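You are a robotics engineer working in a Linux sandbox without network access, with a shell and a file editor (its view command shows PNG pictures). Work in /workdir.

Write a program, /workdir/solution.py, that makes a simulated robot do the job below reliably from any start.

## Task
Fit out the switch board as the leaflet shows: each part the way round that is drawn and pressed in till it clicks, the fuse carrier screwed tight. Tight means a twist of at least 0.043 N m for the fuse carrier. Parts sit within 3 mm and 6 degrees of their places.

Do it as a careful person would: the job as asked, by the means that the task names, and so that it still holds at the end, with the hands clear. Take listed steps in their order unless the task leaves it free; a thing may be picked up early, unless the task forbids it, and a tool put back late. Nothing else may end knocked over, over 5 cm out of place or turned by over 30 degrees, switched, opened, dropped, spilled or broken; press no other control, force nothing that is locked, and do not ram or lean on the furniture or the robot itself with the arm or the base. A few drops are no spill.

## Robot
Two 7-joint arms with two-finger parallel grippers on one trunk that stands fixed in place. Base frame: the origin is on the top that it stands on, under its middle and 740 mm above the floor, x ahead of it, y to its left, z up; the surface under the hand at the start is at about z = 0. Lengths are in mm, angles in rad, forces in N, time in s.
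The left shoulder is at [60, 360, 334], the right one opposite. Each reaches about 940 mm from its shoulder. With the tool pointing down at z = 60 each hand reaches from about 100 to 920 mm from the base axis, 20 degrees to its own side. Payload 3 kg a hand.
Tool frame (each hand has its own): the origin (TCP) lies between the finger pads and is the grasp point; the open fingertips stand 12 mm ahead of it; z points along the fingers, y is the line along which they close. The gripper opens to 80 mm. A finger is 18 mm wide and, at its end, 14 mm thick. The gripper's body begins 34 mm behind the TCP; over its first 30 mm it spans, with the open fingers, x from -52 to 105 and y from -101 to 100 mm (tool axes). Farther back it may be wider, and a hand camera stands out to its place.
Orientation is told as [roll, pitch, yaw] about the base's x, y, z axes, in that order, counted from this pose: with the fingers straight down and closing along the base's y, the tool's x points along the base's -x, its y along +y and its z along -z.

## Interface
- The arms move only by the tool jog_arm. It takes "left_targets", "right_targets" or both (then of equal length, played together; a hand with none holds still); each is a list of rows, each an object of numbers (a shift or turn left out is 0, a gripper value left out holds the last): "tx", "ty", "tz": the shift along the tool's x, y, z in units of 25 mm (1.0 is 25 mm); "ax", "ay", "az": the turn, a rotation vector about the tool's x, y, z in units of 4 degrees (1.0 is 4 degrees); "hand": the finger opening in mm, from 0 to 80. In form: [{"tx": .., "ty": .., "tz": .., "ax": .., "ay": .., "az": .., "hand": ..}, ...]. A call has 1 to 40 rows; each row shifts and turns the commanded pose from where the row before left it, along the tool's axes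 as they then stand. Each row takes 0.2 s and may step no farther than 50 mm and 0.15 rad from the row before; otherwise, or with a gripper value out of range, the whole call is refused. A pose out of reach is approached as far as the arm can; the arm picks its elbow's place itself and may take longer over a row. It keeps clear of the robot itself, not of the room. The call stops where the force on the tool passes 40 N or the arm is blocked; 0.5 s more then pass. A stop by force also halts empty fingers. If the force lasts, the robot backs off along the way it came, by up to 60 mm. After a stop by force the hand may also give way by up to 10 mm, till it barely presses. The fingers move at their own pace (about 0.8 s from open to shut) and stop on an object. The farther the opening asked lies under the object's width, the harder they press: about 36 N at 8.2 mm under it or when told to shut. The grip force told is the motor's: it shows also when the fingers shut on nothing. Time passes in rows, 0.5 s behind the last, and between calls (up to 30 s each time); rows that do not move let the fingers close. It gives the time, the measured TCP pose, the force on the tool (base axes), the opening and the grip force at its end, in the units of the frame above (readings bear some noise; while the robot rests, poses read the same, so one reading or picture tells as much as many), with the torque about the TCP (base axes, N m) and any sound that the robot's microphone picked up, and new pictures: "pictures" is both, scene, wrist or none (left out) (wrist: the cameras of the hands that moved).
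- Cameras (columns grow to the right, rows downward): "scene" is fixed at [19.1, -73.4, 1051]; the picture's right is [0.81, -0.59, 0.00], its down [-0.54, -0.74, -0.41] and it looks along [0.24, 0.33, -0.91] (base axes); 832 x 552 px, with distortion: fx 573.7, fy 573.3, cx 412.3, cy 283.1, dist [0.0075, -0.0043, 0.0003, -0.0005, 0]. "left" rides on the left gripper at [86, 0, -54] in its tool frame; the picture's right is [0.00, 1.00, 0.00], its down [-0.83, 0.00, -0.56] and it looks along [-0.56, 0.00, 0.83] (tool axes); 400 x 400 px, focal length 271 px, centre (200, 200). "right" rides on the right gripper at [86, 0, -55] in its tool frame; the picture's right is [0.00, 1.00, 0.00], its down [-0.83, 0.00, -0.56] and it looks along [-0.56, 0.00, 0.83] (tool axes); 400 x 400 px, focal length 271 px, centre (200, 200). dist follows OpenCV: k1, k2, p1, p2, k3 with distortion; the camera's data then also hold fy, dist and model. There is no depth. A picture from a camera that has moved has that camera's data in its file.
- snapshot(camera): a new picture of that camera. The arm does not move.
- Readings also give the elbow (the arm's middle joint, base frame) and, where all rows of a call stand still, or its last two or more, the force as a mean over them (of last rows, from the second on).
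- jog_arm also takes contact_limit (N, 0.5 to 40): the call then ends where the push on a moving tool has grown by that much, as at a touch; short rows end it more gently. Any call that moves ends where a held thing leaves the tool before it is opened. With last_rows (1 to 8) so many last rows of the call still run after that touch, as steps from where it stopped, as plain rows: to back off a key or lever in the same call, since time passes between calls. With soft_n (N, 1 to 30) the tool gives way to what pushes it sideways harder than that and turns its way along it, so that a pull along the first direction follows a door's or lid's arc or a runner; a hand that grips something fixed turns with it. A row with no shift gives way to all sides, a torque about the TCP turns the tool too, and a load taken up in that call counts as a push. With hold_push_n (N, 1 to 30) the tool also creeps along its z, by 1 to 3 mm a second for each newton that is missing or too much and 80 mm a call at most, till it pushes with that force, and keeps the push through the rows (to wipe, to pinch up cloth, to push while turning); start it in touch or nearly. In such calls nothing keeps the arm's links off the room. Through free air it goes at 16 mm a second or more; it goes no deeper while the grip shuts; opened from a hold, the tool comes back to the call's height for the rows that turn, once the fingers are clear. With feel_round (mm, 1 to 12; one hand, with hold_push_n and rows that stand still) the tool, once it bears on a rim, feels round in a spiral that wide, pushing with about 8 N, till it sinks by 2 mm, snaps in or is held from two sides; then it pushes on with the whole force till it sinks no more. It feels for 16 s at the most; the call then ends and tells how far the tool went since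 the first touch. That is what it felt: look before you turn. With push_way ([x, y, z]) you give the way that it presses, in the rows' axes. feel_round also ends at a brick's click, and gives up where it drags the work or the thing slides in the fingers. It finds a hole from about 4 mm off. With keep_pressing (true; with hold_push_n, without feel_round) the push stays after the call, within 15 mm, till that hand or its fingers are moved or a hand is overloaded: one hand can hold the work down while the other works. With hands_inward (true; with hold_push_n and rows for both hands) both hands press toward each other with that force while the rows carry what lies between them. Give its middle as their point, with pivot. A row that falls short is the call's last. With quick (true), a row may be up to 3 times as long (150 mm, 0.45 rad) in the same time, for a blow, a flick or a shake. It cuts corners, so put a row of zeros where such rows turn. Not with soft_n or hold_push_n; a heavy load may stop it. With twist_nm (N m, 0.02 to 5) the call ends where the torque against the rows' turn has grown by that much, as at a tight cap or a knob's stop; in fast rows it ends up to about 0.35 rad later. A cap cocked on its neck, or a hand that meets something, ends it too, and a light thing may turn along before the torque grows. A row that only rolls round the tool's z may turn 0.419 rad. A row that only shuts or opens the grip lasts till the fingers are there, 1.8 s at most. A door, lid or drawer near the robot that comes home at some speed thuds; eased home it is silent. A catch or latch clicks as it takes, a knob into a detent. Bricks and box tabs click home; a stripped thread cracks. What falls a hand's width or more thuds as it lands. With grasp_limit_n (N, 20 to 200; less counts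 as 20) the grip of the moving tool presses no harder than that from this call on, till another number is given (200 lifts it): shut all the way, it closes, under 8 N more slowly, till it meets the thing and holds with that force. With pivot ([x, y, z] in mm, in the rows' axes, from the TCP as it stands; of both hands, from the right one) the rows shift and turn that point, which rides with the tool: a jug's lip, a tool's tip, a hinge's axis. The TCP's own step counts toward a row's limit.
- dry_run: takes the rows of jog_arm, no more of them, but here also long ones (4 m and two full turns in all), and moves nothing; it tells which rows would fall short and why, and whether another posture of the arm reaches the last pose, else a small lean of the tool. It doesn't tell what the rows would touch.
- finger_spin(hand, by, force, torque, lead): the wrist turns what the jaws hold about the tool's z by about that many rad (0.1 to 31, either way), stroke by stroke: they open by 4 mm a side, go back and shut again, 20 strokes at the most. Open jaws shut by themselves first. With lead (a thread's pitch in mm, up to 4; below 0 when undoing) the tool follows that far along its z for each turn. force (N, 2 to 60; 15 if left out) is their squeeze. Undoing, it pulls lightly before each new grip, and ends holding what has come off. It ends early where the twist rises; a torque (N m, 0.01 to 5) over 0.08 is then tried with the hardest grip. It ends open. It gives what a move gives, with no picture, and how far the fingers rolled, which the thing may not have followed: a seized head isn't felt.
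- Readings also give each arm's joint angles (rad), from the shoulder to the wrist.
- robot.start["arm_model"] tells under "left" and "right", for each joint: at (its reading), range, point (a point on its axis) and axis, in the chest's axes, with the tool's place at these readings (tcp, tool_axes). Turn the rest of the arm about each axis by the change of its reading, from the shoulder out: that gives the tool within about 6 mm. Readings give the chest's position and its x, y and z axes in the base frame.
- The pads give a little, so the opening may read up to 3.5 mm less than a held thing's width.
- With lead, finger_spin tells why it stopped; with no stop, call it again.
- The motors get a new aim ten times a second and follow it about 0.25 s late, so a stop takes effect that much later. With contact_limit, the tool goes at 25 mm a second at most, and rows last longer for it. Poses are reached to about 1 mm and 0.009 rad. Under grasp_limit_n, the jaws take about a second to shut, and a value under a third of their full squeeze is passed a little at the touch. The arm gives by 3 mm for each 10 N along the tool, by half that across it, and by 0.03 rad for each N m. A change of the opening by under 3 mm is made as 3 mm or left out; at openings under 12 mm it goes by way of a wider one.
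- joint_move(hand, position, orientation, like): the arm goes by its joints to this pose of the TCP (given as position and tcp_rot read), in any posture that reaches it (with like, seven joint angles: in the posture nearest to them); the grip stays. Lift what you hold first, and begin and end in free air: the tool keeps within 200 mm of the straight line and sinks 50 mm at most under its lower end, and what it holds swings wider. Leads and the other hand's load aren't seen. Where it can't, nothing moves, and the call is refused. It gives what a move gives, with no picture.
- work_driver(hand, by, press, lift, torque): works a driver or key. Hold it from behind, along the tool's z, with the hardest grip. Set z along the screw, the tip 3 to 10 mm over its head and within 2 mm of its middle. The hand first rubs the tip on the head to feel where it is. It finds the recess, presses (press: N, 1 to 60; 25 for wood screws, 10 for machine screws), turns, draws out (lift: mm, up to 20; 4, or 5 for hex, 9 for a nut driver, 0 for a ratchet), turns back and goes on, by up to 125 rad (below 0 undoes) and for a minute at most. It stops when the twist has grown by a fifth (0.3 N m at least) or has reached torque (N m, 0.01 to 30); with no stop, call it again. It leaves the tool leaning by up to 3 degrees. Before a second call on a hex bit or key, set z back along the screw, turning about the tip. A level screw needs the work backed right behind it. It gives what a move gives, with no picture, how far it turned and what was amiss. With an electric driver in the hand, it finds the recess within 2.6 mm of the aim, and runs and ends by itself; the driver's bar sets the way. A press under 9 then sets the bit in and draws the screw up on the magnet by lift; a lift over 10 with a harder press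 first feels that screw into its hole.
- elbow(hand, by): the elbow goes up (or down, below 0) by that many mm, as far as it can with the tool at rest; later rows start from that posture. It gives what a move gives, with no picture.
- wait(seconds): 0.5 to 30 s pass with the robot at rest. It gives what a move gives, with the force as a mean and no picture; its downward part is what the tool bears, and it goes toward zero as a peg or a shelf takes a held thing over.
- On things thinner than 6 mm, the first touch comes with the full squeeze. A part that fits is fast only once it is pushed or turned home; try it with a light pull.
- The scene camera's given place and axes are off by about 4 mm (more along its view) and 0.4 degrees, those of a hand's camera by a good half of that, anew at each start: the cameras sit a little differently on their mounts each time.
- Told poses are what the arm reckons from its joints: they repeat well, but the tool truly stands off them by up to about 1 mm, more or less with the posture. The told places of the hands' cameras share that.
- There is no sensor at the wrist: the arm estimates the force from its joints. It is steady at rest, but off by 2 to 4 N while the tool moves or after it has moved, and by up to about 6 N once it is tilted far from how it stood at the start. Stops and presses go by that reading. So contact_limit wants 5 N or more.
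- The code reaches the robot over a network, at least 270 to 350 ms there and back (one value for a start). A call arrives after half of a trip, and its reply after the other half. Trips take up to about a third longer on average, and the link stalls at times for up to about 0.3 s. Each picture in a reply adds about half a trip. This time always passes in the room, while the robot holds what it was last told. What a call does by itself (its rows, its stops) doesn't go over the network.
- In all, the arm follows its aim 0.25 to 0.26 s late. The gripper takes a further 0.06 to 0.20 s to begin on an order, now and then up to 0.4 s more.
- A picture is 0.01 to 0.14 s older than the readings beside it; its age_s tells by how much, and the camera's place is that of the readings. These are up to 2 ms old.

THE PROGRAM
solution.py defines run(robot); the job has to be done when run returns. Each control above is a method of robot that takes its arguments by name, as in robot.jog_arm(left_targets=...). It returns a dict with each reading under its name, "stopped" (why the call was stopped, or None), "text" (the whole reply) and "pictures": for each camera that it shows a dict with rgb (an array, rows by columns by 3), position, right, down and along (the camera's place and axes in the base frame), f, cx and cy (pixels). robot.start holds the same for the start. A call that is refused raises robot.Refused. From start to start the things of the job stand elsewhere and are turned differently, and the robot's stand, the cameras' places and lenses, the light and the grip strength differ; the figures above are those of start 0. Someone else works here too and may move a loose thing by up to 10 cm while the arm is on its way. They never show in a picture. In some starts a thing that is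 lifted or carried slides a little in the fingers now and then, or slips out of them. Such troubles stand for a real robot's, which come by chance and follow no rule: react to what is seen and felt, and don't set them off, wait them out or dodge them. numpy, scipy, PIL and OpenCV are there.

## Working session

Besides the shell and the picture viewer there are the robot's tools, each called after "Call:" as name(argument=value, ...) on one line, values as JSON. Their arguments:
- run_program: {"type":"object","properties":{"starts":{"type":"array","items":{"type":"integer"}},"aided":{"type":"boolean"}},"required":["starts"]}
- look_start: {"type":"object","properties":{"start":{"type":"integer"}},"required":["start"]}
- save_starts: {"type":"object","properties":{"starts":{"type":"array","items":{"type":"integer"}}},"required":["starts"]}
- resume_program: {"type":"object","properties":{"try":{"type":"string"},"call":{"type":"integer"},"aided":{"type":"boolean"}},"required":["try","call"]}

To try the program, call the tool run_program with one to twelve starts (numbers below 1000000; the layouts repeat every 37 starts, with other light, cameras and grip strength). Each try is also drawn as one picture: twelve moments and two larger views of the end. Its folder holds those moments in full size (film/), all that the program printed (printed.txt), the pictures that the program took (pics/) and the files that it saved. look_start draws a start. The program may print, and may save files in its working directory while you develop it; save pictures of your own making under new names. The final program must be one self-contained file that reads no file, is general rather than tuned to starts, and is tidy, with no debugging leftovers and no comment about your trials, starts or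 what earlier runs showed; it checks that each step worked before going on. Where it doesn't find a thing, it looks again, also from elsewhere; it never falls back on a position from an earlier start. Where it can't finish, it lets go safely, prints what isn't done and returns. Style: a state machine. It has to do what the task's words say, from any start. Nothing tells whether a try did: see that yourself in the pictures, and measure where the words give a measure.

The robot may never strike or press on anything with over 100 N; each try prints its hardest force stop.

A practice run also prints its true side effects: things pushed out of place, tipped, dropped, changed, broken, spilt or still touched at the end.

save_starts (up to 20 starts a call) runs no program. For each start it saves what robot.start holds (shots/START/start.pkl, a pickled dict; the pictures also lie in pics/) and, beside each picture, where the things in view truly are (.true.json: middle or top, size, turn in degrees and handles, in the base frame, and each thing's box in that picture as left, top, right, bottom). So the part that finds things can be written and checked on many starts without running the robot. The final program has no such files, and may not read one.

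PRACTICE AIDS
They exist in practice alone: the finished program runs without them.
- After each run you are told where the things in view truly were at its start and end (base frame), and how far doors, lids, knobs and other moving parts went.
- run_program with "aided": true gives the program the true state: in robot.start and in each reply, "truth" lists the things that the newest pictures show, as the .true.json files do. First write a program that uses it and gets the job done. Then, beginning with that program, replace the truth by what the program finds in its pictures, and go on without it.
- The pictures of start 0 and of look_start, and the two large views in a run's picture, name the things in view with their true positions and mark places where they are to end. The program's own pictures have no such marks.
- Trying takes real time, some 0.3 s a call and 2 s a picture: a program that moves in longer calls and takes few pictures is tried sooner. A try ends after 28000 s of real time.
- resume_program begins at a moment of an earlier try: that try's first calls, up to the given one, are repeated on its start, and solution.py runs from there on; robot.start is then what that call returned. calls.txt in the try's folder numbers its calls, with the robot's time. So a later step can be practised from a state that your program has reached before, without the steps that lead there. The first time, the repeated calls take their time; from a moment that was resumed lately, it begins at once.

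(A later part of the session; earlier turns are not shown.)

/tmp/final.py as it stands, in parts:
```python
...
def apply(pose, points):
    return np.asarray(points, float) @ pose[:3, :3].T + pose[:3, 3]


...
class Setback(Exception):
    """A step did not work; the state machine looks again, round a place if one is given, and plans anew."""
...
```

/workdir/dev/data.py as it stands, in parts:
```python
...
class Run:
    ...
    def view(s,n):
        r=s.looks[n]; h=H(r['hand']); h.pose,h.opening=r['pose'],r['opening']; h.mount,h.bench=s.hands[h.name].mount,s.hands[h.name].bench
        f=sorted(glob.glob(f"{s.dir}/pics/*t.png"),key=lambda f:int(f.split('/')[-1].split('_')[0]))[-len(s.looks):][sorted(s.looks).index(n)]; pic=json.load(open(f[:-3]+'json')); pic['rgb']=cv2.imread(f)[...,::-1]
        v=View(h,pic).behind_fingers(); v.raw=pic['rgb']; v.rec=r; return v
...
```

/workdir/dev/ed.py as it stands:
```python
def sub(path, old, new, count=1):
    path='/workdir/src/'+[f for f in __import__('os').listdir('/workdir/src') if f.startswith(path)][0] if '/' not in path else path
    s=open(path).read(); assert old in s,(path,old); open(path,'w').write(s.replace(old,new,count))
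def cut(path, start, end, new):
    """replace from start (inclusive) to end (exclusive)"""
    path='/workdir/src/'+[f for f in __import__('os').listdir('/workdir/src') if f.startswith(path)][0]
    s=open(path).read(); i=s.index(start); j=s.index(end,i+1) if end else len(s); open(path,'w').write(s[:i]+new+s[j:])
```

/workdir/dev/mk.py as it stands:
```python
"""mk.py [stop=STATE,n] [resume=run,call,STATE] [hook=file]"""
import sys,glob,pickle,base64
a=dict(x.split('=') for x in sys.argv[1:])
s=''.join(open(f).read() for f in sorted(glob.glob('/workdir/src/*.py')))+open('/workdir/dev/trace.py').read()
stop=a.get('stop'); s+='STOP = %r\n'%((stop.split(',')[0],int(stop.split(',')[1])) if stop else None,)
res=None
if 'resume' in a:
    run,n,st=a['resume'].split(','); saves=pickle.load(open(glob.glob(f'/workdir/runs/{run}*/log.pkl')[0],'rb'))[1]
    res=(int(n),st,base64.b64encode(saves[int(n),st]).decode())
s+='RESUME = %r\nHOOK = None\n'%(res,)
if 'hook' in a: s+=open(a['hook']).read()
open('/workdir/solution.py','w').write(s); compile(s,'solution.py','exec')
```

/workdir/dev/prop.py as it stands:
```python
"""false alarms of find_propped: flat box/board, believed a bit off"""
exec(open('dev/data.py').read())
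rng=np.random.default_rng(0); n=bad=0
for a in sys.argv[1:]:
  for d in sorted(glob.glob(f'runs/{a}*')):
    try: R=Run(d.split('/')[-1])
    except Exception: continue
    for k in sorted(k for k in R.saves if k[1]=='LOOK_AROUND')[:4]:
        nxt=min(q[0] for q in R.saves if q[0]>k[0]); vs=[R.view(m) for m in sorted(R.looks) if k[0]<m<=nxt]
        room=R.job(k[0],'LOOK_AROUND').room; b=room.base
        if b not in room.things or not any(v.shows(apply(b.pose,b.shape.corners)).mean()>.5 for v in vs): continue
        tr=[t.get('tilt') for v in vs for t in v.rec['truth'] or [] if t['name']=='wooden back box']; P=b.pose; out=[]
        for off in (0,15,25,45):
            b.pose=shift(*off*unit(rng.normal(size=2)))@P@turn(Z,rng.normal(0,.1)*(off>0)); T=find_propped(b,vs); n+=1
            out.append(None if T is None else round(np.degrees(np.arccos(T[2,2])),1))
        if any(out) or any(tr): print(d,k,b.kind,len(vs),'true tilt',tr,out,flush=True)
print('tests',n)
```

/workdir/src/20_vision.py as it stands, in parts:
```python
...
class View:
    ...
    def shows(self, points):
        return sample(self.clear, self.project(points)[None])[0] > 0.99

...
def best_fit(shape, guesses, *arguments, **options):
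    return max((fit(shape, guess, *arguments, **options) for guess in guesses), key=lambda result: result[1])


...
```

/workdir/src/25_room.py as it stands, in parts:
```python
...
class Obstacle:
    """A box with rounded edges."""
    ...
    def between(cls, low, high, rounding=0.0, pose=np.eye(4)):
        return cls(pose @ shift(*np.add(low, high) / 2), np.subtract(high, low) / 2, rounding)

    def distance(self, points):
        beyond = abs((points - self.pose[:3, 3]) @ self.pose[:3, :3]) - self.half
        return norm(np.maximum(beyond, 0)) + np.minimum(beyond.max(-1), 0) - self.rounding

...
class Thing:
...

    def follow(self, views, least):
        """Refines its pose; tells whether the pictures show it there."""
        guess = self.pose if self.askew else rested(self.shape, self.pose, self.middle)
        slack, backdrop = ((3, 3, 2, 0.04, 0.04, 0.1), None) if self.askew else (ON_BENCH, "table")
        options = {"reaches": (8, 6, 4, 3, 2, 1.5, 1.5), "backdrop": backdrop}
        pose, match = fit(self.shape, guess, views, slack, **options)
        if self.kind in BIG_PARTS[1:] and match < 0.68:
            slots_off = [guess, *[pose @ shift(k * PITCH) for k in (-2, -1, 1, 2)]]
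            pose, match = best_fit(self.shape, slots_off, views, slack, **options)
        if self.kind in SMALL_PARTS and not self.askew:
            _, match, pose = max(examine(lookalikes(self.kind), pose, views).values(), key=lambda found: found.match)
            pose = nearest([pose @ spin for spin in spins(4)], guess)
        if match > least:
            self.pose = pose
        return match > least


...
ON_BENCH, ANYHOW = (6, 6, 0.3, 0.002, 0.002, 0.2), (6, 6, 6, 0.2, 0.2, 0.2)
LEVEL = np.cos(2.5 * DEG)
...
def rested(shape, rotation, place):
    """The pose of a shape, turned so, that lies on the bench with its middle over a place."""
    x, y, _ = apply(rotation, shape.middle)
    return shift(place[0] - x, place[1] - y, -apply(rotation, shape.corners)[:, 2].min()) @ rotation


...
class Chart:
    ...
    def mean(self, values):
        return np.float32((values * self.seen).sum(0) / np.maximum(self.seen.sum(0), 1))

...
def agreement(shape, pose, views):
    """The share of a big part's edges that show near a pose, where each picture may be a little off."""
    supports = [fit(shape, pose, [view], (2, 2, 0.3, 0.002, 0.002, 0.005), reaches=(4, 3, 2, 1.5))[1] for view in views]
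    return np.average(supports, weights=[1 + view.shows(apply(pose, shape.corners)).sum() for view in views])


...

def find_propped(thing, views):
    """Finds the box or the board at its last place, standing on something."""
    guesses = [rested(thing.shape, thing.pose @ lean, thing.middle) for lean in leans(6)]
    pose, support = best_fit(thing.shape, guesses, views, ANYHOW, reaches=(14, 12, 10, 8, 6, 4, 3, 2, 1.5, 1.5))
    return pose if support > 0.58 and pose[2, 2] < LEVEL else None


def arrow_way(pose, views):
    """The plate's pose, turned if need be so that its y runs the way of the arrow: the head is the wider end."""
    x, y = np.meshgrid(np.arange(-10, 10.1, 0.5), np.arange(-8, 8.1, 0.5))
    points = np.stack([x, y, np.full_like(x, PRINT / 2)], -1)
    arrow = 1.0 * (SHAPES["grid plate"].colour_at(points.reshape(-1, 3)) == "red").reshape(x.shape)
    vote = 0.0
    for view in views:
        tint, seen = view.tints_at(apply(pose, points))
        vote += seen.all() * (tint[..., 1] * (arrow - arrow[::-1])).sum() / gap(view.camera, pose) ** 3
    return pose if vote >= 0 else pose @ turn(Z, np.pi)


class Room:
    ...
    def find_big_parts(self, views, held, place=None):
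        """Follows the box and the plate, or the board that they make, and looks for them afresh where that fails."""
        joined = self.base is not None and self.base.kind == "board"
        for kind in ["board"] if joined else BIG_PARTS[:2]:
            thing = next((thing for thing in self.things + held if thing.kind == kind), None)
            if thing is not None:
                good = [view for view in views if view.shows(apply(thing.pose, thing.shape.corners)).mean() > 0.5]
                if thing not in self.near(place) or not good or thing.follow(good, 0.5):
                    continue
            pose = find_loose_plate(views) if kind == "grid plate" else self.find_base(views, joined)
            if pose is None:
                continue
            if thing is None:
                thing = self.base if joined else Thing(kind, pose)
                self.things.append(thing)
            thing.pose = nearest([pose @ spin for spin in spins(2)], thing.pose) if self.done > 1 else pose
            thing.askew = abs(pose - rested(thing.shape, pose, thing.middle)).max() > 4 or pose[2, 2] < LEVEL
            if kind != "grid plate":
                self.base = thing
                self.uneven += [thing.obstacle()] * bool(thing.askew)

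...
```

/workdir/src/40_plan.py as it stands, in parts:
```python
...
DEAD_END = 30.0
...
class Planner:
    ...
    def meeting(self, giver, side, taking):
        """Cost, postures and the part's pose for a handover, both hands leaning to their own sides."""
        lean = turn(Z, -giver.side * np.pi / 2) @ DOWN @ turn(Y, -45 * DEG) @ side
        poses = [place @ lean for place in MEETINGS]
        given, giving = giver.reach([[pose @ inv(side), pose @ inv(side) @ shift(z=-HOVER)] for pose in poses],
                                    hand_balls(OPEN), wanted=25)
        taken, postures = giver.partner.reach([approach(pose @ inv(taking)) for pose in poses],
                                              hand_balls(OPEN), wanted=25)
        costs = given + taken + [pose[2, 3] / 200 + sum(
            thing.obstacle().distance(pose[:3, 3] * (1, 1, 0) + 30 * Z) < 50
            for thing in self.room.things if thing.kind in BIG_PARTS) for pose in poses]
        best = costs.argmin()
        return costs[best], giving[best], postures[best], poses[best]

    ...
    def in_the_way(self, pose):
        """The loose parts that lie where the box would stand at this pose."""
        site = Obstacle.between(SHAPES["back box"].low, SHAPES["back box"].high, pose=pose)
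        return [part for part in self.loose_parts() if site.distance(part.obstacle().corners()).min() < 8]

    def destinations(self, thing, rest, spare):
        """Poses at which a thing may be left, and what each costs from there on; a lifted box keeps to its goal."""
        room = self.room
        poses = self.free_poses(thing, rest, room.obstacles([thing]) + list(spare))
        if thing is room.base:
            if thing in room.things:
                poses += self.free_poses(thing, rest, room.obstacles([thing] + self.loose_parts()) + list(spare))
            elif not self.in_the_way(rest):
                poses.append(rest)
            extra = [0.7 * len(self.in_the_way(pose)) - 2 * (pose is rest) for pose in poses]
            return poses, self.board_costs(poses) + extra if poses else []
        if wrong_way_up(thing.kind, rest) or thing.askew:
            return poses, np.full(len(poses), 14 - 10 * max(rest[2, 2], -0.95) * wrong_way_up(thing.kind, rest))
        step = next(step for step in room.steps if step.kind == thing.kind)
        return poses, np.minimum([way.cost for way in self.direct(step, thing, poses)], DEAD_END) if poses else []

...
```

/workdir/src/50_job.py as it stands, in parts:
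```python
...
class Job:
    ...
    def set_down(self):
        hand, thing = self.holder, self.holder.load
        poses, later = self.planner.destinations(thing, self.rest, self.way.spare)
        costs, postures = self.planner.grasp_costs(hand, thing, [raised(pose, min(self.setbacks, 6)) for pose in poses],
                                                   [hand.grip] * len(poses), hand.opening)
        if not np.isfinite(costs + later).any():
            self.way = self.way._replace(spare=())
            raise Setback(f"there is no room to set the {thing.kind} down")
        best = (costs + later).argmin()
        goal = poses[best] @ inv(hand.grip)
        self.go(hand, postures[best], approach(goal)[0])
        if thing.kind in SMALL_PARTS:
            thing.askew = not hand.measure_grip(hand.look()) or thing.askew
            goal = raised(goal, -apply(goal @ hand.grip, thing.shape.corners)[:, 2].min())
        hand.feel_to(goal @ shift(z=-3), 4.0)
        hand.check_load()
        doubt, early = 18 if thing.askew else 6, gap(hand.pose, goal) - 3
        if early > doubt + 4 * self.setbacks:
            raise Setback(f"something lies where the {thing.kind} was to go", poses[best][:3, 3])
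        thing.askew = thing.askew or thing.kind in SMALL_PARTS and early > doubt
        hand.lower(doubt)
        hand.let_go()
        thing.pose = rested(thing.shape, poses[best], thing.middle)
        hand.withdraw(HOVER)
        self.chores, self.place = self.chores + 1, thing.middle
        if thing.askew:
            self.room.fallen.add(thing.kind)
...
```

```bash
cd /workdir && cat > /tmp/e.py <<'EOF'
exec(open('dev/ed.py').read())
cut('25','def find_propped','def arrow_way','''def find_propped(thing, views):
    """Finds the box or the board at its last place, standing on something; that takes pictures from two sides."""
    views = thing.shown_by(views)
    if len(views) < 2:
        return None
    guesses = [rested(thing.shape, thing.pose @ lean, thing.middle + 8 * way)
               for lean in leans(6) for way in (X, -X, Y, -Y)]
    pose, _ = best_fit(thing.shape, guesses, views, ANYHOW, reaches=(14, 12, 10, 8, 6, 4, 3, 2, 1.5, 1.5))
    return pose if pose[2, 2] < LEVEL and agreement(thing.shape, pose, views) > 0.58 else None


''')
sub('25','''                good = [view for view in views if view.shows(apply(thing.pose, thing.shape.corners)).mean() > 0.5]
''','''                good = thing.shown_by(views)
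''')
sub('25','''    def follow(self, views, least):''','''    def shown_by(self, views):
        return [view for view in views if view.shows(apply(self.pose, self.shape.corners)).mean() > 0.5]

    def follow(self, views, least):''')
sub('50','''            raise Setback(f"something lies where''','''            self.room.uneven.append(Obstacle.between(thing.shape.low, thing.shape.high, pose=poses[best]))
            raise Setback(f"something lies where''')
sub('50','''        if not np.isfinite(costs + later).any():''','''        costs += np.minimum(later, DEAD_END)
        if not np.isfinite(costs).any():''')
sub('50','best = (costs + later).argmin()','best = costs.argmin()')
sub('40','''            elif not self.in_the_way(rest):''','''            elif not self.in_the_way(rest) and all(spot.distance(rest[:3, 3] + 10 * Z) > 0 for spot in room.uneven):''')
EOF
python3 /tmp/e.py
(OMP_NUM_THREADS=1 timeout 570 python3 dev/prop.py 059  > /tmp/c1.txt 2>&1 & OMP_NUM_THREADS=1 timeout 570 python3 dev/prop.py 054 053 > /tmp/c2.txt 2>&1; wait); cat /tmp/c1.txt /tmp/c2.txt | sed 's/np.float64//g'
```

```text
runs/059_start153 (71, 'LOOK_AROUND') back box 3 true tilt [8, 8, 8] [(7.9), (7.9), None, None]
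runs/059_start190 (74, 'LOOK_AROUND') back box 3 true tilt [6, 6, 6] [(5.8), (5.6), None, None]
runs/059_start190 (112, 'LOOK_AROUND') back box 3 true tilt [6, 6, 6] [None, None, None, None]
runs/059_start190 (129, 'LOOK_AROUND') back box 3 true tilt [6, 6, 6] [(5.8), (5.8), None, None]
runs/059_start227 (69, 'LOOK_AROUND') back box 3 true tilt [6, 6, 6] [(5.7), (5.7), (5.7), None]
tests 40
```

```bash
cd /workdir; (OMP_NUM_THREADS=1 nohup python3 dev/prop.py 054 053 048 > /tmp/c2.txt 2>&1 &) ; for f in $(grep -l "way [0-9.]* back box" runs/0[345]*/trace.txt); do n=${f#*start}; echo $(( ${n%/*} % 37 )); done | sort -n | uniq -c | awk '{printf "%s(x%s) ",$2,$1}'; python3 dev/mk.py
```

```text
0(x3) 4(x2) 5(x6) 6(x2) 9(x2) 10(x1) 13(x2) 15(x3) 16(x2) 17(x1) 18(x4) 19(x5) 27(x1) 30(x1) 31(x3) 
```

Call:
run_program(starts=[185,189,227,191,194,198,163,164,166,167,178,179], aided=true)

```text
start 185: the program ran to its end; ended at 1428 s after 658 calls; force stops 0; side effects: none; picture: runs/060_start185/film.png
truly, at the start (base frame, mm): wooden back box middle [312.0, 211.0, 25.0], turned -82.0 degrees; grid plate middle [419.0, 453.0, 8.0], turned -75.0 degrees; white switch middle [458.0, -55.0, 11.0], turned 30.0 degrees; white switch middle [205.0, 26.0, 11.0], turned 102.0 degrees; white switch middle [185.0, -92.0, 11.0], turned 137.0 degrees; white switch middle [552.0, -16.0, 11.0], turned 38.0 degrees; fan regulator middle [458.0, 170.0, 22.0], turned -100.0 degrees; socket module middle [377.0, 5.0, 16.0], turned -74.0 degrees; red switch middle [108.0, -40.0, 11.0], turned -10.0 degrees; pilot lamp middle [94.0, 231.0, 11.0], turned -98.0 degrees; fuse holder middle [304.0, -101.0, 11.0], turned -95.0 degrees; charging port middle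 [482.0, 294.0, 11.0], turned 47.0 degrees; fuse carrier middle [233.0, 427.0, 8.0], turned -14.0 degrees; leaflet middle [647.0, 287.0, 133.0], turned -88.0 degrees; drive middle [382.0, 695.0, 58.0], turned -180.0 degrees; fuse stand middle [263.0, 485.0, 12.0], turned -90.0 degrees
truly, at the end (base frame, mm): wooden back box middle [373.0, 36.0, 25.0], turned -44.0 degrees; grid plate middle [373.0, 36.0, 50.0], turned 136.0 degrees; white switch middle [355.0, 2.0, 54.0], turned 136.0 degrees; white switch middle [338.0, 18.0, 54.0], turned 136.0 degrees; white switch middle [389.0, -31.0, 55.0], turned 136.0 degrees; white switch middle [372.0, -15.0, 55.0], turned 136.0 degrees; fan regulator middle [313.0, 42.0, 58.0], turned 136.0 degrees; socket module middle [432.0, 30.0, 52.0], turned 136.0 degrees; red switch middle [407.0, 55.0, 55.0], turned 136.0 degrees; pilot lamp middle [390.0, 71.0, 54.0], turned 136.0 degrees; fuse holder middle [373.0, 87.0, 53.0], turned 136.0 degrees; charging port middle [357.0, 104.0, 53.0], turned 135.0 degrees; fuse carrier middle [373.0, 87.0, 67.0], turned 155.0 degrees; regulator knob middle [313.0, 42.0, 77.0], turned 171.0 degrees; drive middle [382.0, 695.0, 58.0], turned -180.0 degrees; wireless adaptor middle [276.0, 695.0, 28.0], turned -90.0 degrees
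END #653 1428s fitted 13 cpu 196

start 189: the program ran to its end; ended at 1372 s after 652 calls; force stops 0; side effects: none; picture: runs/060_start189/film.png
truly, at the start (base frame, mm): wooden back box middle [345.0, 261.0, 25.0], turned -95.0 degrees; grid plate middle [434.0, 494.0, 8.0], turned 78.0 degrees; white switch middle [200.0, -175.0, 11.0], turned 154.0 degrees; white switch middle [405.0, -112.0, 11.0], turned -67.0 degrees; white switch middle [111.0, 57.0, 11.0], turned 42.0 degrees; white switch middle [451.0, -24.0, 11.0], turned -131.0 degrees; fan regulator middle [198.0, 81.0, 22.0], turned -144.0 degrees; socket module middle [494.0, 130.0, 16.0], turned -161.0 degrees; red switch middle [179.0, 281.0, 11.0], turned -64.0 degrees; pilot lamp middle [297.0, 113.0, 11.0], turned -94.0 degrees; fuse holder middle [179.0, 343.0, 11.0], turned -94.0 degrees; charging port middle [320.0, -66.0, 11.0], turned 94.0 degrees; fuse carrier middle [284.0, 417.0, 8.0], turned 12.0 degrees; regulator knob middle [169.0, 473.0, 8.0], turned 102.0 degrees; drive middle [382.0, 695.0, 58.0], turned -180.0 degrees; leaflet middle [644.0, 232.0, 133.0], turned -89.0 degrees
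truly, at the end (base frame, mm): wooden back box middle [448.0, 269.0, 25.0], turned -90.0 degrees; grid plate middle [448.0, 269.0, 50.0], turned -90.0 degrees; white switch middle [485.0, 281.0, 55.0], turned -90.0 degrees; white switch middle [485.0, 305.0, 55.0], turned -90.0 degrees; white switch middle [485.0, 258.0, 55.0], turned -90.0 degrees; white switch middle [485.0, 328.0, 54.0], turned -90.0 degrees; fan regulator middle [485.0, 222.0, 58.0], turned -90.0 degrees; socket module middle [411.0, 316.0, 52.0], turned -90.0 degrees; red switch middle [411.0, 281.0, 54.0], turned -90.0 degrees; pilot lamp middle [411.0, 258.0, 54.0], turned -90.0 degrees; fuse holder middle [411.0, 234.0, 52.0], turned -90.0 degrees; charging port middle [411.0, 211.0, 53.0], turned -90.0 degrees; fuse carrier middle [411.0, 234.0, 66.0], turned -114.0 degrees; regulator knob middle [485.0, 222.0, 77.0], turned 25.0 degrees; drive middle [382.0, 695.0, 58.0], turned -180.0 degrees; wireless adaptor middle [276.0, 695.0, 28.0], turned -90.0 degrees
END #648 1372s fitted 13 cpu 144

start 227: the program ran to its end; ended at 1592 s after 749 calls; force stops 0; side effects: none; picture: runs/060_start227/film.png
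truly, at the start (base frame, mm): wooden back box middle [357.0, 441.0, 25.0], turned -87.0 degrees; grid plate middle [403.0, 686.0, 8.0], turned -72.0 degrees; white switch middle [458.0, 255.0, 11.0], turned -94.0 degrees; white switch middle [203.0, 209.0, 11.0], turned -50.0 degrees; white switch middle [299.0, 109.0, 11.0], turned -15.0 degrees; fan regulator middle [422.0, 152.0, 22.0], turned 76.0 degrees; socket module middle [571.0, 83.0, 16.0], turned 173.0 degrees; red switch middle [198.0, 297.0, 11.0], turned -93.0 degrees; pilot lamp middle [324.0, 299.0, 11.0], turned -27.0 degrees; fuse holder middle [490.0, 163.0, 11.0], turned -173.0 degrees; charging port middle [206.0, 363.0, 11.0], turned 69.0 degrees; fuse carrier middle [185.0, 584.0, 8.0], turned -34.0 degrees; regulator knob middle [204.0, 463.0, 8.0], turned 143.0 degrees; fuse stand middle [263.0, 685.0, 12.0], turned -90.0 degrees; leaflet middle [638.0, 449.0, 133.0], turned -94.0 degrees; key chart middle [587.0, -210.0, 133.0], turned -90.0 degrees
truly, at the end (base frame, mm): wooden back box middle [444.0, 301.0, 25.0], turned -90.0 degrees; grid plate middle [444.0, 301.0, 50.0], turned -90.0 degrees; white switch middle [481.0, 360.0, 55.0], turned -90.0 degrees; fan regulator middle [480.0, 254.0, 58.0], turned -90.0 degrees; socket module middle [407.0, 348.0, 52.0], turned -90.0 degrees; red switch middle [407.0, 313.0, 55.0], turned -90.0 degrees; pilot lamp middle [407.0, 290.0, 53.0], turned -90.0 degrees; fuse holder middle [407.0, 266.0, 53.0], turned -90.0 degrees; charging port middle [407.0, 243.0, 53.0], turned 90.0 degrees; fuse carrier middle [407.0, 266.0, 67.0], turned -113.0 degrees; regulator knob middle [480.0, 254.0, 77.0], turned -12.0 degrees; fuse stand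 middle [263.0, 685.0, 12.0], turned -90.0 degrees
END #746 1592s fitted 13 cpu 204

start 191: the program ran to its end; ended at 1264 s after 570 calls; force stops 0; side effects: none; picture: runs/060_start191/film.png
truly, at the start (base frame, mm): wooden back box middle [413.0, 530.0, 25.0], turned 178.0 degrees; grid plate middle [450.0, 772.0, 8.0], turned -89.0 degrees; white switch middle [349.0, 361.0, 11.0], turned 41.0 degrees; white switch middle [276.0, 679.0, 11.0], turned 164.0 degrees; white switch middle [499.0, 402.0, 11.0], turned -8.0 degrees; white switch middle [184.0, 425.0, 11.0], turned -167.0 degrees; fan regulator middle [202.0, 272.0, 22.0], turned -97.0 degrees; socket module middle [360.0, 258.0, 16.0], turned 51.0 degrees; red switch middle [261.0, 420.0, 11.0], turned 64.0 degrees; pilot lamp middle [246.0, 197.0, 11.0], turned 11.0 degrees; fuse holder middle [166.0, 567.0, 11.0], turned -42.0 degrees; charging port middle [199.0, 496.0, 11.0], turned -73.0 degrees; fuse carrier middle [155.0, 692.0, 8.0], turned -36.0 degrees; regulator knob middle [274.0, 555.0, 8.0], turned 19.0 degrees; key chart middle [587.0, -110.0, 133.0], turned -90.0 degrees; fuse stand middle [263.0, 785.0, 12.0], turned -90.0 degrees
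truly, at the end (base frame, mm): fan regulator middle [419.0, 2.0, 22.0], turned 1.0 degrees
END #553 1264s fitted 5 cpu 272

start 194: the program ran to its end; ended at 1437 s after 676 calls; force stops 0; side effects: none; picture: runs/060_start194/film.png
truly, at the start (base frame, mm): wooden back box middle [415.0, 456.0, 25.0], turned -2.0 degrees; grid plate middle [422.0, 672.0, 8.0], turned -77.0 degrees; white switch middle [187.0, 432.0, 11.0], turned -89.0 degrees; white switch middle [373.0, 155.0, 11.0], turned 59.0 degrees; white switch middle [232.0, 373.0, 11.0], turned -91.0 degrees; white switch middle [541.0, 91.0, 11.0], turned -166.0 degrees; fan regulator middle [373.0, 266.0, 22.0], turned -11.0 degrees; socket module middle [285.0, 305.0, 16.0], turned 20.0 degrees; red switch middle [403.0, 71.0, 11.0], turned 118.0 degrees; pilot lamp middle [207.0, 242.0, 11.0], turned -172.0 degrees; fuse holder middle [495.0, 178.0, 11.0], turned 68.0 degrees; fuse carrier middle [189.0, 690.0, 8.0], turned 76.0 degrees; regulator knob middle [292.0, 213.0, 8.0], turned 117.0 degrees; fuse stand middle [263.0, 685.0, 12.0], turned -90.0 degrees; key chart middle [587.0, -210.0, 133.0], turned -90.0 degrees; leaflet middle [643.0, 479.0, 133.0], turned -90.0 degrees
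truly, at the end (base frame, mm): wooden back box middle [468.0, 191.0, 25.0], turned -134.0 degrees; grid plate middle [468.0, 191.0, 50.0], turned -134.0 degrees; white switch middle [486.0, 156.0, 55.0], turned -134.0 degrees; white switch middle [519.0, 190.0, 55.0], turned -134.0 degrees; white switch middle [503.0, 173.0, 54.0], turned -134.0 degrees; white switch middle [535.0, 207.0, 54.0], turned -134.0 degrees; fan regulator middle [462.0, 131.0, 58.0], turned -134.0 degrees; socket module middle [474.0, 250.0, 52.0], turned -134.0 degrees; red switch middle [450.0, 225.0, 55.0], turned -134.0 degrees; pilot lamp middle [433.0, 208.0, 54.0], turned -134.0 degrees; fuse holder middle [417.0, 191.0, 52.0], turned -134.0 degrees; charging port middle [401.0, 174.0, 52.0], turned -134.0 degrees; fuse carrier middle [417.0, 191.0, 66.0], turned -150.0 degrees; regulator knob middle [462.0, 131.0, 77.0], turned 88.0 degrees; fuse stand middle [263.0, 685.0, 12.0], turned -90.0 degrees
END #675 1437s fitted 13 cpu 222

start 198: the program ran to its end; ended at 1531 s after 756 calls; force stops 0; side effects: none; picture: runs/060_start198/film.png
truly, at the start (base frame, mm): wooden back box middle [357.0, 197.0, 25.0], turned 90.0 degrees; grid plate middle [423.0, 430.0, 8.0], turned -93.0 degrees; white switch middle [436.0, 0.0, 11.0], turned 164.0 degrees; white switch middle [172.0, 253.0, 11.0], turned 135.0 degrees; white switch middle [357.0, -95.0, 11.0], turned 171.0 degrees; white switch middle [100.0, -6.0, 11.0], turned -157.0 degrees; fan regulator middle [486.0, 229.0, 22.0], turned -68.0 degrees; socket module middle [86.0, 150.0, 16.0], turned -139.0 degrees; red switch middle [250.0, 11.0, 11.0], turned -115.0 degrees; pilot lamp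 middle [555.0, -63.0, 11.0], turned -141.0 degrees; fuse holder middle [487.0, 152.0, 11.0], turned -72.0 degrees; charging port middle [198.0, -81.0, 11.0], turned -96.0 degrees; fuse carrier middle [206.0, 139.0, 8.0], turned -78.0 degrees; regulator knob middle [141.0, 512.0, 8.0], turned 121.0 degrees; leaflet middle [641.0, 203.0, 133.0], turned -87.0 degrees; fuse stand middle [263.0, 485.0, 12.0], turned -90.0 degrees
truly, at the end (base frame, mm): wooden back box middle [352.0, 107.0, 25.0], turned 136.0 degrees; grid plate middle [352.0, 107.0, 50.0], turned 136.0 degrees; white switch middle [318.0, 89.0, 55.0], turned 137.0 degrees; white switch middle [352.0, 56.0, 54.0], turned 137.0 degrees; white switch middle [369.0, 40.0, 54.0], turned 137.0 degrees; white switch middle [335.0, 72.0, 55.0], turned 137.0 degrees; fan regulator middle [293.0, 113.0, 58.0], turned 136.0 degrees; socket module middle [411.0, 101.0, 52.0], turned 136.0 degrees; red switch middle [386.0, 126.0, 54.0], turned 137.0 degrees; pilot lamp middle [369.0, 142.0, 54.0], turned 137.0 degrees; fuse holder middle [352.0, 158.0, 53.0], turned 136.0 degrees; charging port middle [335.0, 175.0, 53.0], turned 136.0 degrees; fuse carrier middle [352.0, 158.0, 67.0], turned -73.0 degrees; regulator knob middle [293.0, 113.0, 77.0], turned 32.0 degrees; drive middle [382.0, 695.0, 58.0], turned -180.0 degrees; wireless adaptor middle [276.0, 695.0, 28.0], turned -90.0 degrees
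END #754 1531s fitted 13 cpu 171

start 163: the program ran to its end; ended at 1231 s after 608 calls; force stops 0; side effects: none; picture: runs/060_start163/film.png
truly, at the start (base frame, mm): wooden back box middle [240.0, 342.0, 25.0], turned -92.0 degrees; grid plate middle [392.0, 567.0, 8.0], turned -83.0 degrees; white switch middle [412.0, 400.0, 11.0], turned 51.0 degrees; white switch middle [137.0, 80.0, 11.0], turned -58.0 degrees; white switch middle [517.0, 52.0, 11.0], turned -177.0 degrees; white switch middle [285.0, 97.0, 11.0], turned 152.0 degrees; fan regulator middle [487.0, 187.0, 22.0], turned 33.0 degrees; socket module middle [484.0, 287.0, 16.0], turned 162.0 degrees; red switch middle [415.0, 84.0, 11.0], turned -18.0 degrees; pilot lamp middle [253.0, 196.0, 11.0], turned 33.0 degrees; fuse holder middle [414.0, 216.0, 16.0], turned -128.0 degrees; charging port middle [182.0, 201.0, 11.0], turned 13.0 degrees; fuse carrier middle [169.0, 577.0, 8.0], turned -89.0 degrees; regulator knob middle [513.0, 418.0, 8.0], turned -122.0 degrees; key chart middle [587.0, -310.0, 133.0], turned -90.0 degrees; fuse stand middle [263.0, 585.0, 12.0], turned -90.0 degrees
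truly, at the end (base frame, mm): wooden back box middle [400.0, 35.0, 25.0], turned -89.0 degrees; grid plate middle [400.0, 35.0, 50.0], turned 91.0 degrees; white switch middle [363.0, -24.0, 55.0], turned 91.0 degrees; white switch middle [363.0, 23.0, 54.0], turned 91.0 degrees; white switch middle [363.0, -1.0, 55.0], turned 91.0 degrees; white switch middle [363.0, 46.0, 55.0], turned 91.0 degrees; fan regulator middle [362.0, 82.0, 58.0], turned 90.0 degrees; socket module middle [437.0, -12.0, 52.0], turned 91.0 degrees; red switch middle [437.0, 24.0, 55.0], turned 91.0 degrees; pilot lamp middle [437.0, 47.0, 54.0], turned -90.0 degrees; fuse holder middle [436.0, 71.0, 53.0], turned 91.0 degrees; charging port middle [436.0, 94.0, 53.0], turned -89.0 degrees; fuse carrier middle [437.0, 70.0, 67.0], turned -148.0 degrees; regulator knob middle [362.0, 82.0, 77.0], turned -178.0 degrees; fuse stand middle [263.0, 585.0, 12.0], turned -90.0 degrees; key chart middle [587.0, -310.0, 133.0], turned -90.0 degrees
END #608 1231s fitted 13 cpu 145

start 164: the program ran to its end; ended at 1404 s after 654 calls; force stops 0; side effects: none; picture: runs/060_start164/film.png
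truly, at the start (base frame, mm): wooden back box middle [378.0, 323.0, 25.0], turned -92.0 degrees; grid plate middle [449.0, 548.0, 8.0], turned -88.0 degrees; white switch middle [201.0, 235.0, 11.0], turned -111.0 degrees; white switch middle [345.0, 24.0, 11.0], turned 6.0 degrees; white switch middle [229.0, 317.0, 11.0], turned 7.0 degrees; white switch middle [61.0, 100.0, 11.0], turned -84.0 degrees; fan regulator middle [434.0, 144.0, 22.0], turned -93.0 degrees; socket module middle [333.0, 109.0, 16.0], turned -140.0 degrees; red switch middle [260.0, 74.0, 11.0], turned 21.0 degrees; pilot lamp middle [149.0, 87.0, 11.0], turned -85.0 degrees; fuse holder middle [505.0, 256.0, 11.0], turned 101.0 degrees; charging port middle [166.0, 155.0, 11.0], turned -26.0 degrees; fuse carrier middle [229.0, 646.0, 8.0], turned -8.0 degrees; regulator knob middle [233.0, 470.0, 8.0], turned -168.0 degrees; leaflet middle [647.0, 363.0, 133.0], turned -90.0 degrees; fuse stand middle [263.0, 585.0, 12.0], turned -90.0 degrees
truly, at the end (base frame, mm): wooden back box middle [452.0, 269.0, 25.0], turned -179.0 degrees; grid plate middle [452.0, 269.0, 50.0], turned -179.0 degrees; white switch middle [464.0, 232.0, 55.0], turned -178.0 degrees; white switch middle [487.0, 232.0, 55.0], turned -179.0 degrees; white switch middle [511.0, 232.0, 55.0], turned -179.0 degrees; white switch middle [440.0, 232.0, 55.0], turned -179.0 degrees; fan regulator middle [405.0, 231.0, 58.0], turned -179.0 degrees; socket module middle [498.0, 306.0, 52.0], turned -179.0 degrees; red switch middle [463.0, 306.0, 55.0], turned -179.0 degrees; pilot lamp middle [439.0, 305.0, 54.0], turned -179.0 degrees; fuse holder middle [416.0, 305.0, 53.0], turned -179.0 degrees; charging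 port middle [392.0, 305.0, 53.0], turned -179.0 degrees; fuse carrier middle [416.0, 305.0, 67.0], turned 130.0 degrees; regulator knob middle [405.0, 231.0, 77.0], turned 79.0 degrees; fuse stand middle [263.0, 585.0, 12.0], turned -90.0 degrees; key chart middle [587.0, -310.0, 133.0], turned -90.0 degrees
END #648 1404s fitted 13 cpu 205

start 166: the program ran to its end; ended at 1637 s after 753 calls; force stops 0; side effects: none; picture: runs/060_start166/film.png
truly, at the start (base frame, mm): wooden back box middle [354.0, 451.0, 25.0], turned -90.0 degrees; grid plate middle [391.0, 677.0, 8.0], turned -85.0 degrees; white switch middle [479.0, 383.0, 11.0], turned -179.0 degrees; white switch middle [310.0, 213.0, 11.0], turned 54.0 degrees; white switch middle [396.0, 177.0, 11.0], turned -19.0 degrees; white switch middle [466.0, 309.0, 11.0], turned 104.0 degrees; fan regulator middle [515.0, 79.0, 22.0], turned 158.0 degrees; socket module middle [487.0, 178.0, 16.0], turned 96.0 degrees; red switch middle [219.0, 246.0, 11.0], turned 52.0 degrees; pilot lamp middle [250.0, 82.0, 11.0], turned -164.0 degrees; fuse holder middle [315.0, 299.0, 11.0], turned -107.0 degrees; charging port middle [317.0, 130.0, 11.0], turned 136.0 degrees; fuse carrier middle [186.0, 612.0, 8.0], turned -176.0 degrees; regulator knob middle [201.0, 673.0, 8.0], turned -145.0 degrees; key chart middle [587.0, -210.0, 133.0], turned -90.0 degrees; leaflet middle [637.0, 438.0, 133.0], turned -93.0 degrees
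truly, at the end (base frame, mm): wooden back box middle [368.0, 129.0, 25.0], turned -90.0 degrees; grid plate middle [368.0, 129.0, 50.0], turned 90.0 degrees; white switch middle [331.0, 94.0, 54.0], turned 91.0 degrees; white switch middle [331.0, 141.0, 55.0], turned 90.0 degrees; white switch middle [331.0, 71.0, 54.0], turned 90.0 degrees; white switch middle [331.0, 118.0, 55.0], turned 90.0 degrees; fan regulator middle [331.0, 176.0, 58.0], turned 90.0 degrees; socket module middle [405.0, 83.0, 52.0], turned 90.0 degrees; red switch middle [405.0, 118.0, 55.0], turned 91.0 degrees; pilot lamp middle [405.0, 141.0, 54.0], turned -90.0 degrees; fuse holder middle [405.0, 165.0, 53.0], turned 90.0 degrees; charging port middle [405.0, 188.0, 53.0], turned 91.0 degrees; fuse carrier middle [405.0, 165.0, 67.0], turned 158.0 degrees; regulator knob middle [331.0, 176.0, 77.0], turned 93.0 degrees; fuse stand middle [263.0, 685.0, 12.0], turned -90.0 degrees
END #751 1637s fitted 13 cpu 218

start 167: the program ran to its end; ended at 1507 s after 717 calls; force stops 0; side effects: none; picture: runs/060_start167/film.png
truly, at the start (base frame, mm): wooden back box middle [358.0, 430.0, 25.0], turned -90.0 degrees; grid plate middle [422.0, 646.0, 8.0], turned -87.0 degrees; white switch middle [487.0, 482.0, 11.0], turned 30.0 degrees; white switch middle [213.0, 530.0, 11.0], turned 91.0 degrees; white switch middle [433.0, 141.0, 11.0], turned 162.0 degrees; white switch middle [529.0, 106.0, 11.0], turned 167.0 degrees; fan regulator middle [360.0, 254.0, 22.0], turned 97.0 degrees; socket module middle [288.0, 265.0, 16.0], turned -166.0 degrees; pilot lamp middle [368.0, 113.0, 11.0], turned 158.0 degrees; fuse holder middle [179.0, 418.0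, 11.0], turned -161.0 degrees; fuse carrier middle [99.0, 690.0, 8.0], turned -20.0 degrees; regulator knob middle [306.0, 754.0, 8.0], turned -1.0 degrees; key cap middle [356.0, 5.0, 7.0], turned -113.0 degrees; thumb nut middle [123.0, 891.0, 9.0], turned 90.0 degrees; key cap middle [360.0, -50.0, 7.0], turned 166.0 degrees; key chart middle [587.0, -210.0, 133.0], turned -90.0 degrees
truly, at the end (base frame, mm): wooden back box middle [409.0, 687.0, 25.0], turned 135.0 degrees; grid plate middle [409.0, 687.0, 50.0], turned 135.0 degrees; white switch middle [391.0, 652.0, 55.0], turned 136.0 degrees; white switch middle [375.0, 669.0, 54.0], turned 135.0 degrees; white switch middle [425.0, 619.0, 54.0], turned 136.0 degrees; white switch middle [408.0, 636.0, 55.0], turned 135.0 degrees; fan regulator middle [350.0, 694.0, 58.0], turned 135.0 degrees; socket module middle [468.0, 680.0, 52.0], turned 135.0 degrees; red switch middle [444.0, 705.0, 55.0], turned 136.0 degrees; pilot lamp middle [427.0, 721.0, 54.0], turned 135.0 degrees; fuse holder middle [410.0, 738.0, 53.0], turned 135.0 degrees; charging port middle [394.0, 755.0, 53.0], turned 135.0 degrees; fuse carrier middle [410.0, 738.0, 67.0], turned 3.0 degrees; regulator knob middle [350.0, 694.0, 77.0], turned -102.0 degrees; fuse stand middle [263.0, 685.0, 12.0], turned -90.0 degrees
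END #710 1507s fitted 13 cpu 193

start 178: the program ran to its end; ended at 1582 s after 713 calls; force stops 0; side effects: none; picture: runs/060_start178/film.png
truly, at the start (base frame, mm): wooden back box middle [394.0, 415.0, 25.0], turned 69.0 degrees; grid plate middle [441.0, 643.0, 8.0], turned -91.0 degrees; white switch middle [421.0, 76.0, 11.0], turned -29.0 degrees; white switch middle [228.0, 453.0, 11.0], turned 180.0 degrees; white switch middle [392.0, 210.0, 11.0], turned 83.0 degrees; white switch middle [590.0, 179.0, 11.0], turned -94.0 degrees; fan regulator middle [216.0, 350.0, 22.0], turned 97.0 degrees; socket module middle [263.0, 69.0, 16.0], turned -78.0 degrees; red switch middle [521.0, 86.0, 11.0], turned -103.0 degrees; pilot lamp middle [188.0, 92.0, 11.0], turned -40.0 degrees; fuse holder middle [188.0, 217.0, 11.0], turned -47.0 degrees; charging port middle [339.0, 53.0, 11.0], turned 61.0 degrees; fuse carrier middle [189.0, 646.0, 8.0], turned -136.0 degrees; regulator knob middle [120.0, 487.0, 8.0], turned 144.0 degrees; key chart middle [587.0, -210.0, 133.0], turned -90.0 degrees; key cap middle [356.0, 5.0, 7.0], turned -113.0 degrees
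truly, at the end (base frame, mm): wooden back box middle [402.0, 150.0, 25.0], turned 135.0 degrees; grid plate middle [402.0, 150.0, 50.0], turned 135.0 degrees; white switch middle [401.0, 99.0, 55.0], turned 136.0 degrees; white switch middle [368.0, 132.0, 55.0], turned 136.0 degrees; white switch middle [418.0, 83.0, 55.0], turned 136.0 degrees; white switch middle [384.0, 116.0, 55.0], turned 136.0 degrees; fan regulator middle [342.0, 157.0, 58.0], turned 135.0 degrees; socket module middle [461.0, 144.0, 52.0], turned 135.0 degrees; red switch middle [436.0, 169.0, 55.0], turned 136.0 degrees; pilot lamp middle [419.0, 185.0, 55.0], turned 135.0 degrees; fuse holder middle [402.0, 201.0, 53.0], turned 135.0 degrees; charging port middle [386.0, 218.0, 53.0], turned 136.0 degrees; fuse carrier middle [402.0, 201.0, 66.0], turned -158.0 degrees; regulator knob middle [342.0, 157.0, 77.0], turned -25.0 degrees; fuse stand middle [263.0, 685.0, 12.0], turned -90.0 degrees
END #713 1582s fitted 13 cpu 241

start 179: the program ran to its end; ended at 1339 s after 625 calls; force stops 0; side effects: none; picture: runs/060_start179/film.png
truly, at the start (base frame, mm): wooden back box middle [358.0, 230.0, 25.0], turned -90.0 degrees; grid plate middle [411.0, 461.0, 8.0], turned -115.0 degrees; white switch middle [490.0, 223.0, 11.0], turned -124.0 degrees; white switch middle [117.0, 200.0, 11.0], turned 135.0 degrees; white switch middle [184.0, 144.0, 11.0], turned 166.0 degrees; white switch middle [385.0, 43.0, 11.0], turned -136.0 degrees; fan regulator middle [274.0, -109.0, 22.0], turned 91.0 degrees; socket module middle [460.0, 0.0, 16.0], turned -165.0 degrees; red switch middle [199.0, -92.0, 11.0], turned 95.0 degrees; pilot lamp middle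 [175.0, -24.0, 11.0], turned 47.0 degrees; fuse holder middle [285.0, 55.0, 11.0], turned -78.0 degrees; charging port middle [367.0, -77.0, 11.0], turned -58.0 degrees; fuse carrier middle [228.0, 218.0, 8.0], turned -84.0 degrees; regulator knob middle [244.0, 371.0, 8.0], turned 51.0 degrees; leaflet middle [648.0, 261.0, 133.0], turned -89.0 degrees; fuse stand middle [263.0, 485.0, 12.0], turned -90.0 degrees
truly, at the end (base frame, mm): wooden back box middle [400.0, 133.0, 25.0], turned -136.0 degrees; grid plate middle [400.0, 133.0, 50.0], turned -136.0 degrees; white switch middle [417.0, 98.0, 55.0], turned -136.0 degrees; white switch middle [434.0, 114.0, 55.0], turned -136.0 degrees; white switch middle [451.0, 131.0, 54.0], turned -136.0 degrees; white switch middle [468.0, 147.0, 54.0], turned -136.0 degrees; fan regulator middle [392.0, 73.0, 58.0], turned -136.0 degrees; socket module middle [408.0, 192.0, 52.0], turned -136.0 degrees; red switch middle [382.0, 168.0, 54.0], turned -136.0 degrees; pilot lamp middle [365.0, 151.0, 54.0], turned -136.0 degrees; fuse holder middle [349.0, 135.0, 53.0], turned -136.0 degrees; charging port middle [332.0, 118.0, 53.0], turned -136.0 degrees; fuse carrier middle [349.0, 135.0, 66.0], turned 167.0 degrees; regulator knob middle [392.0, 73.0, 77.0], turned 64.0 degrees; drive middle [382.0, 695.0, 58.0], turned -180.0 degrees; wireless adaptor middle [276.0, 695.0, 28.0], turned -90.0 degrees
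END #625 1338s fitted 13 cpu 155
```

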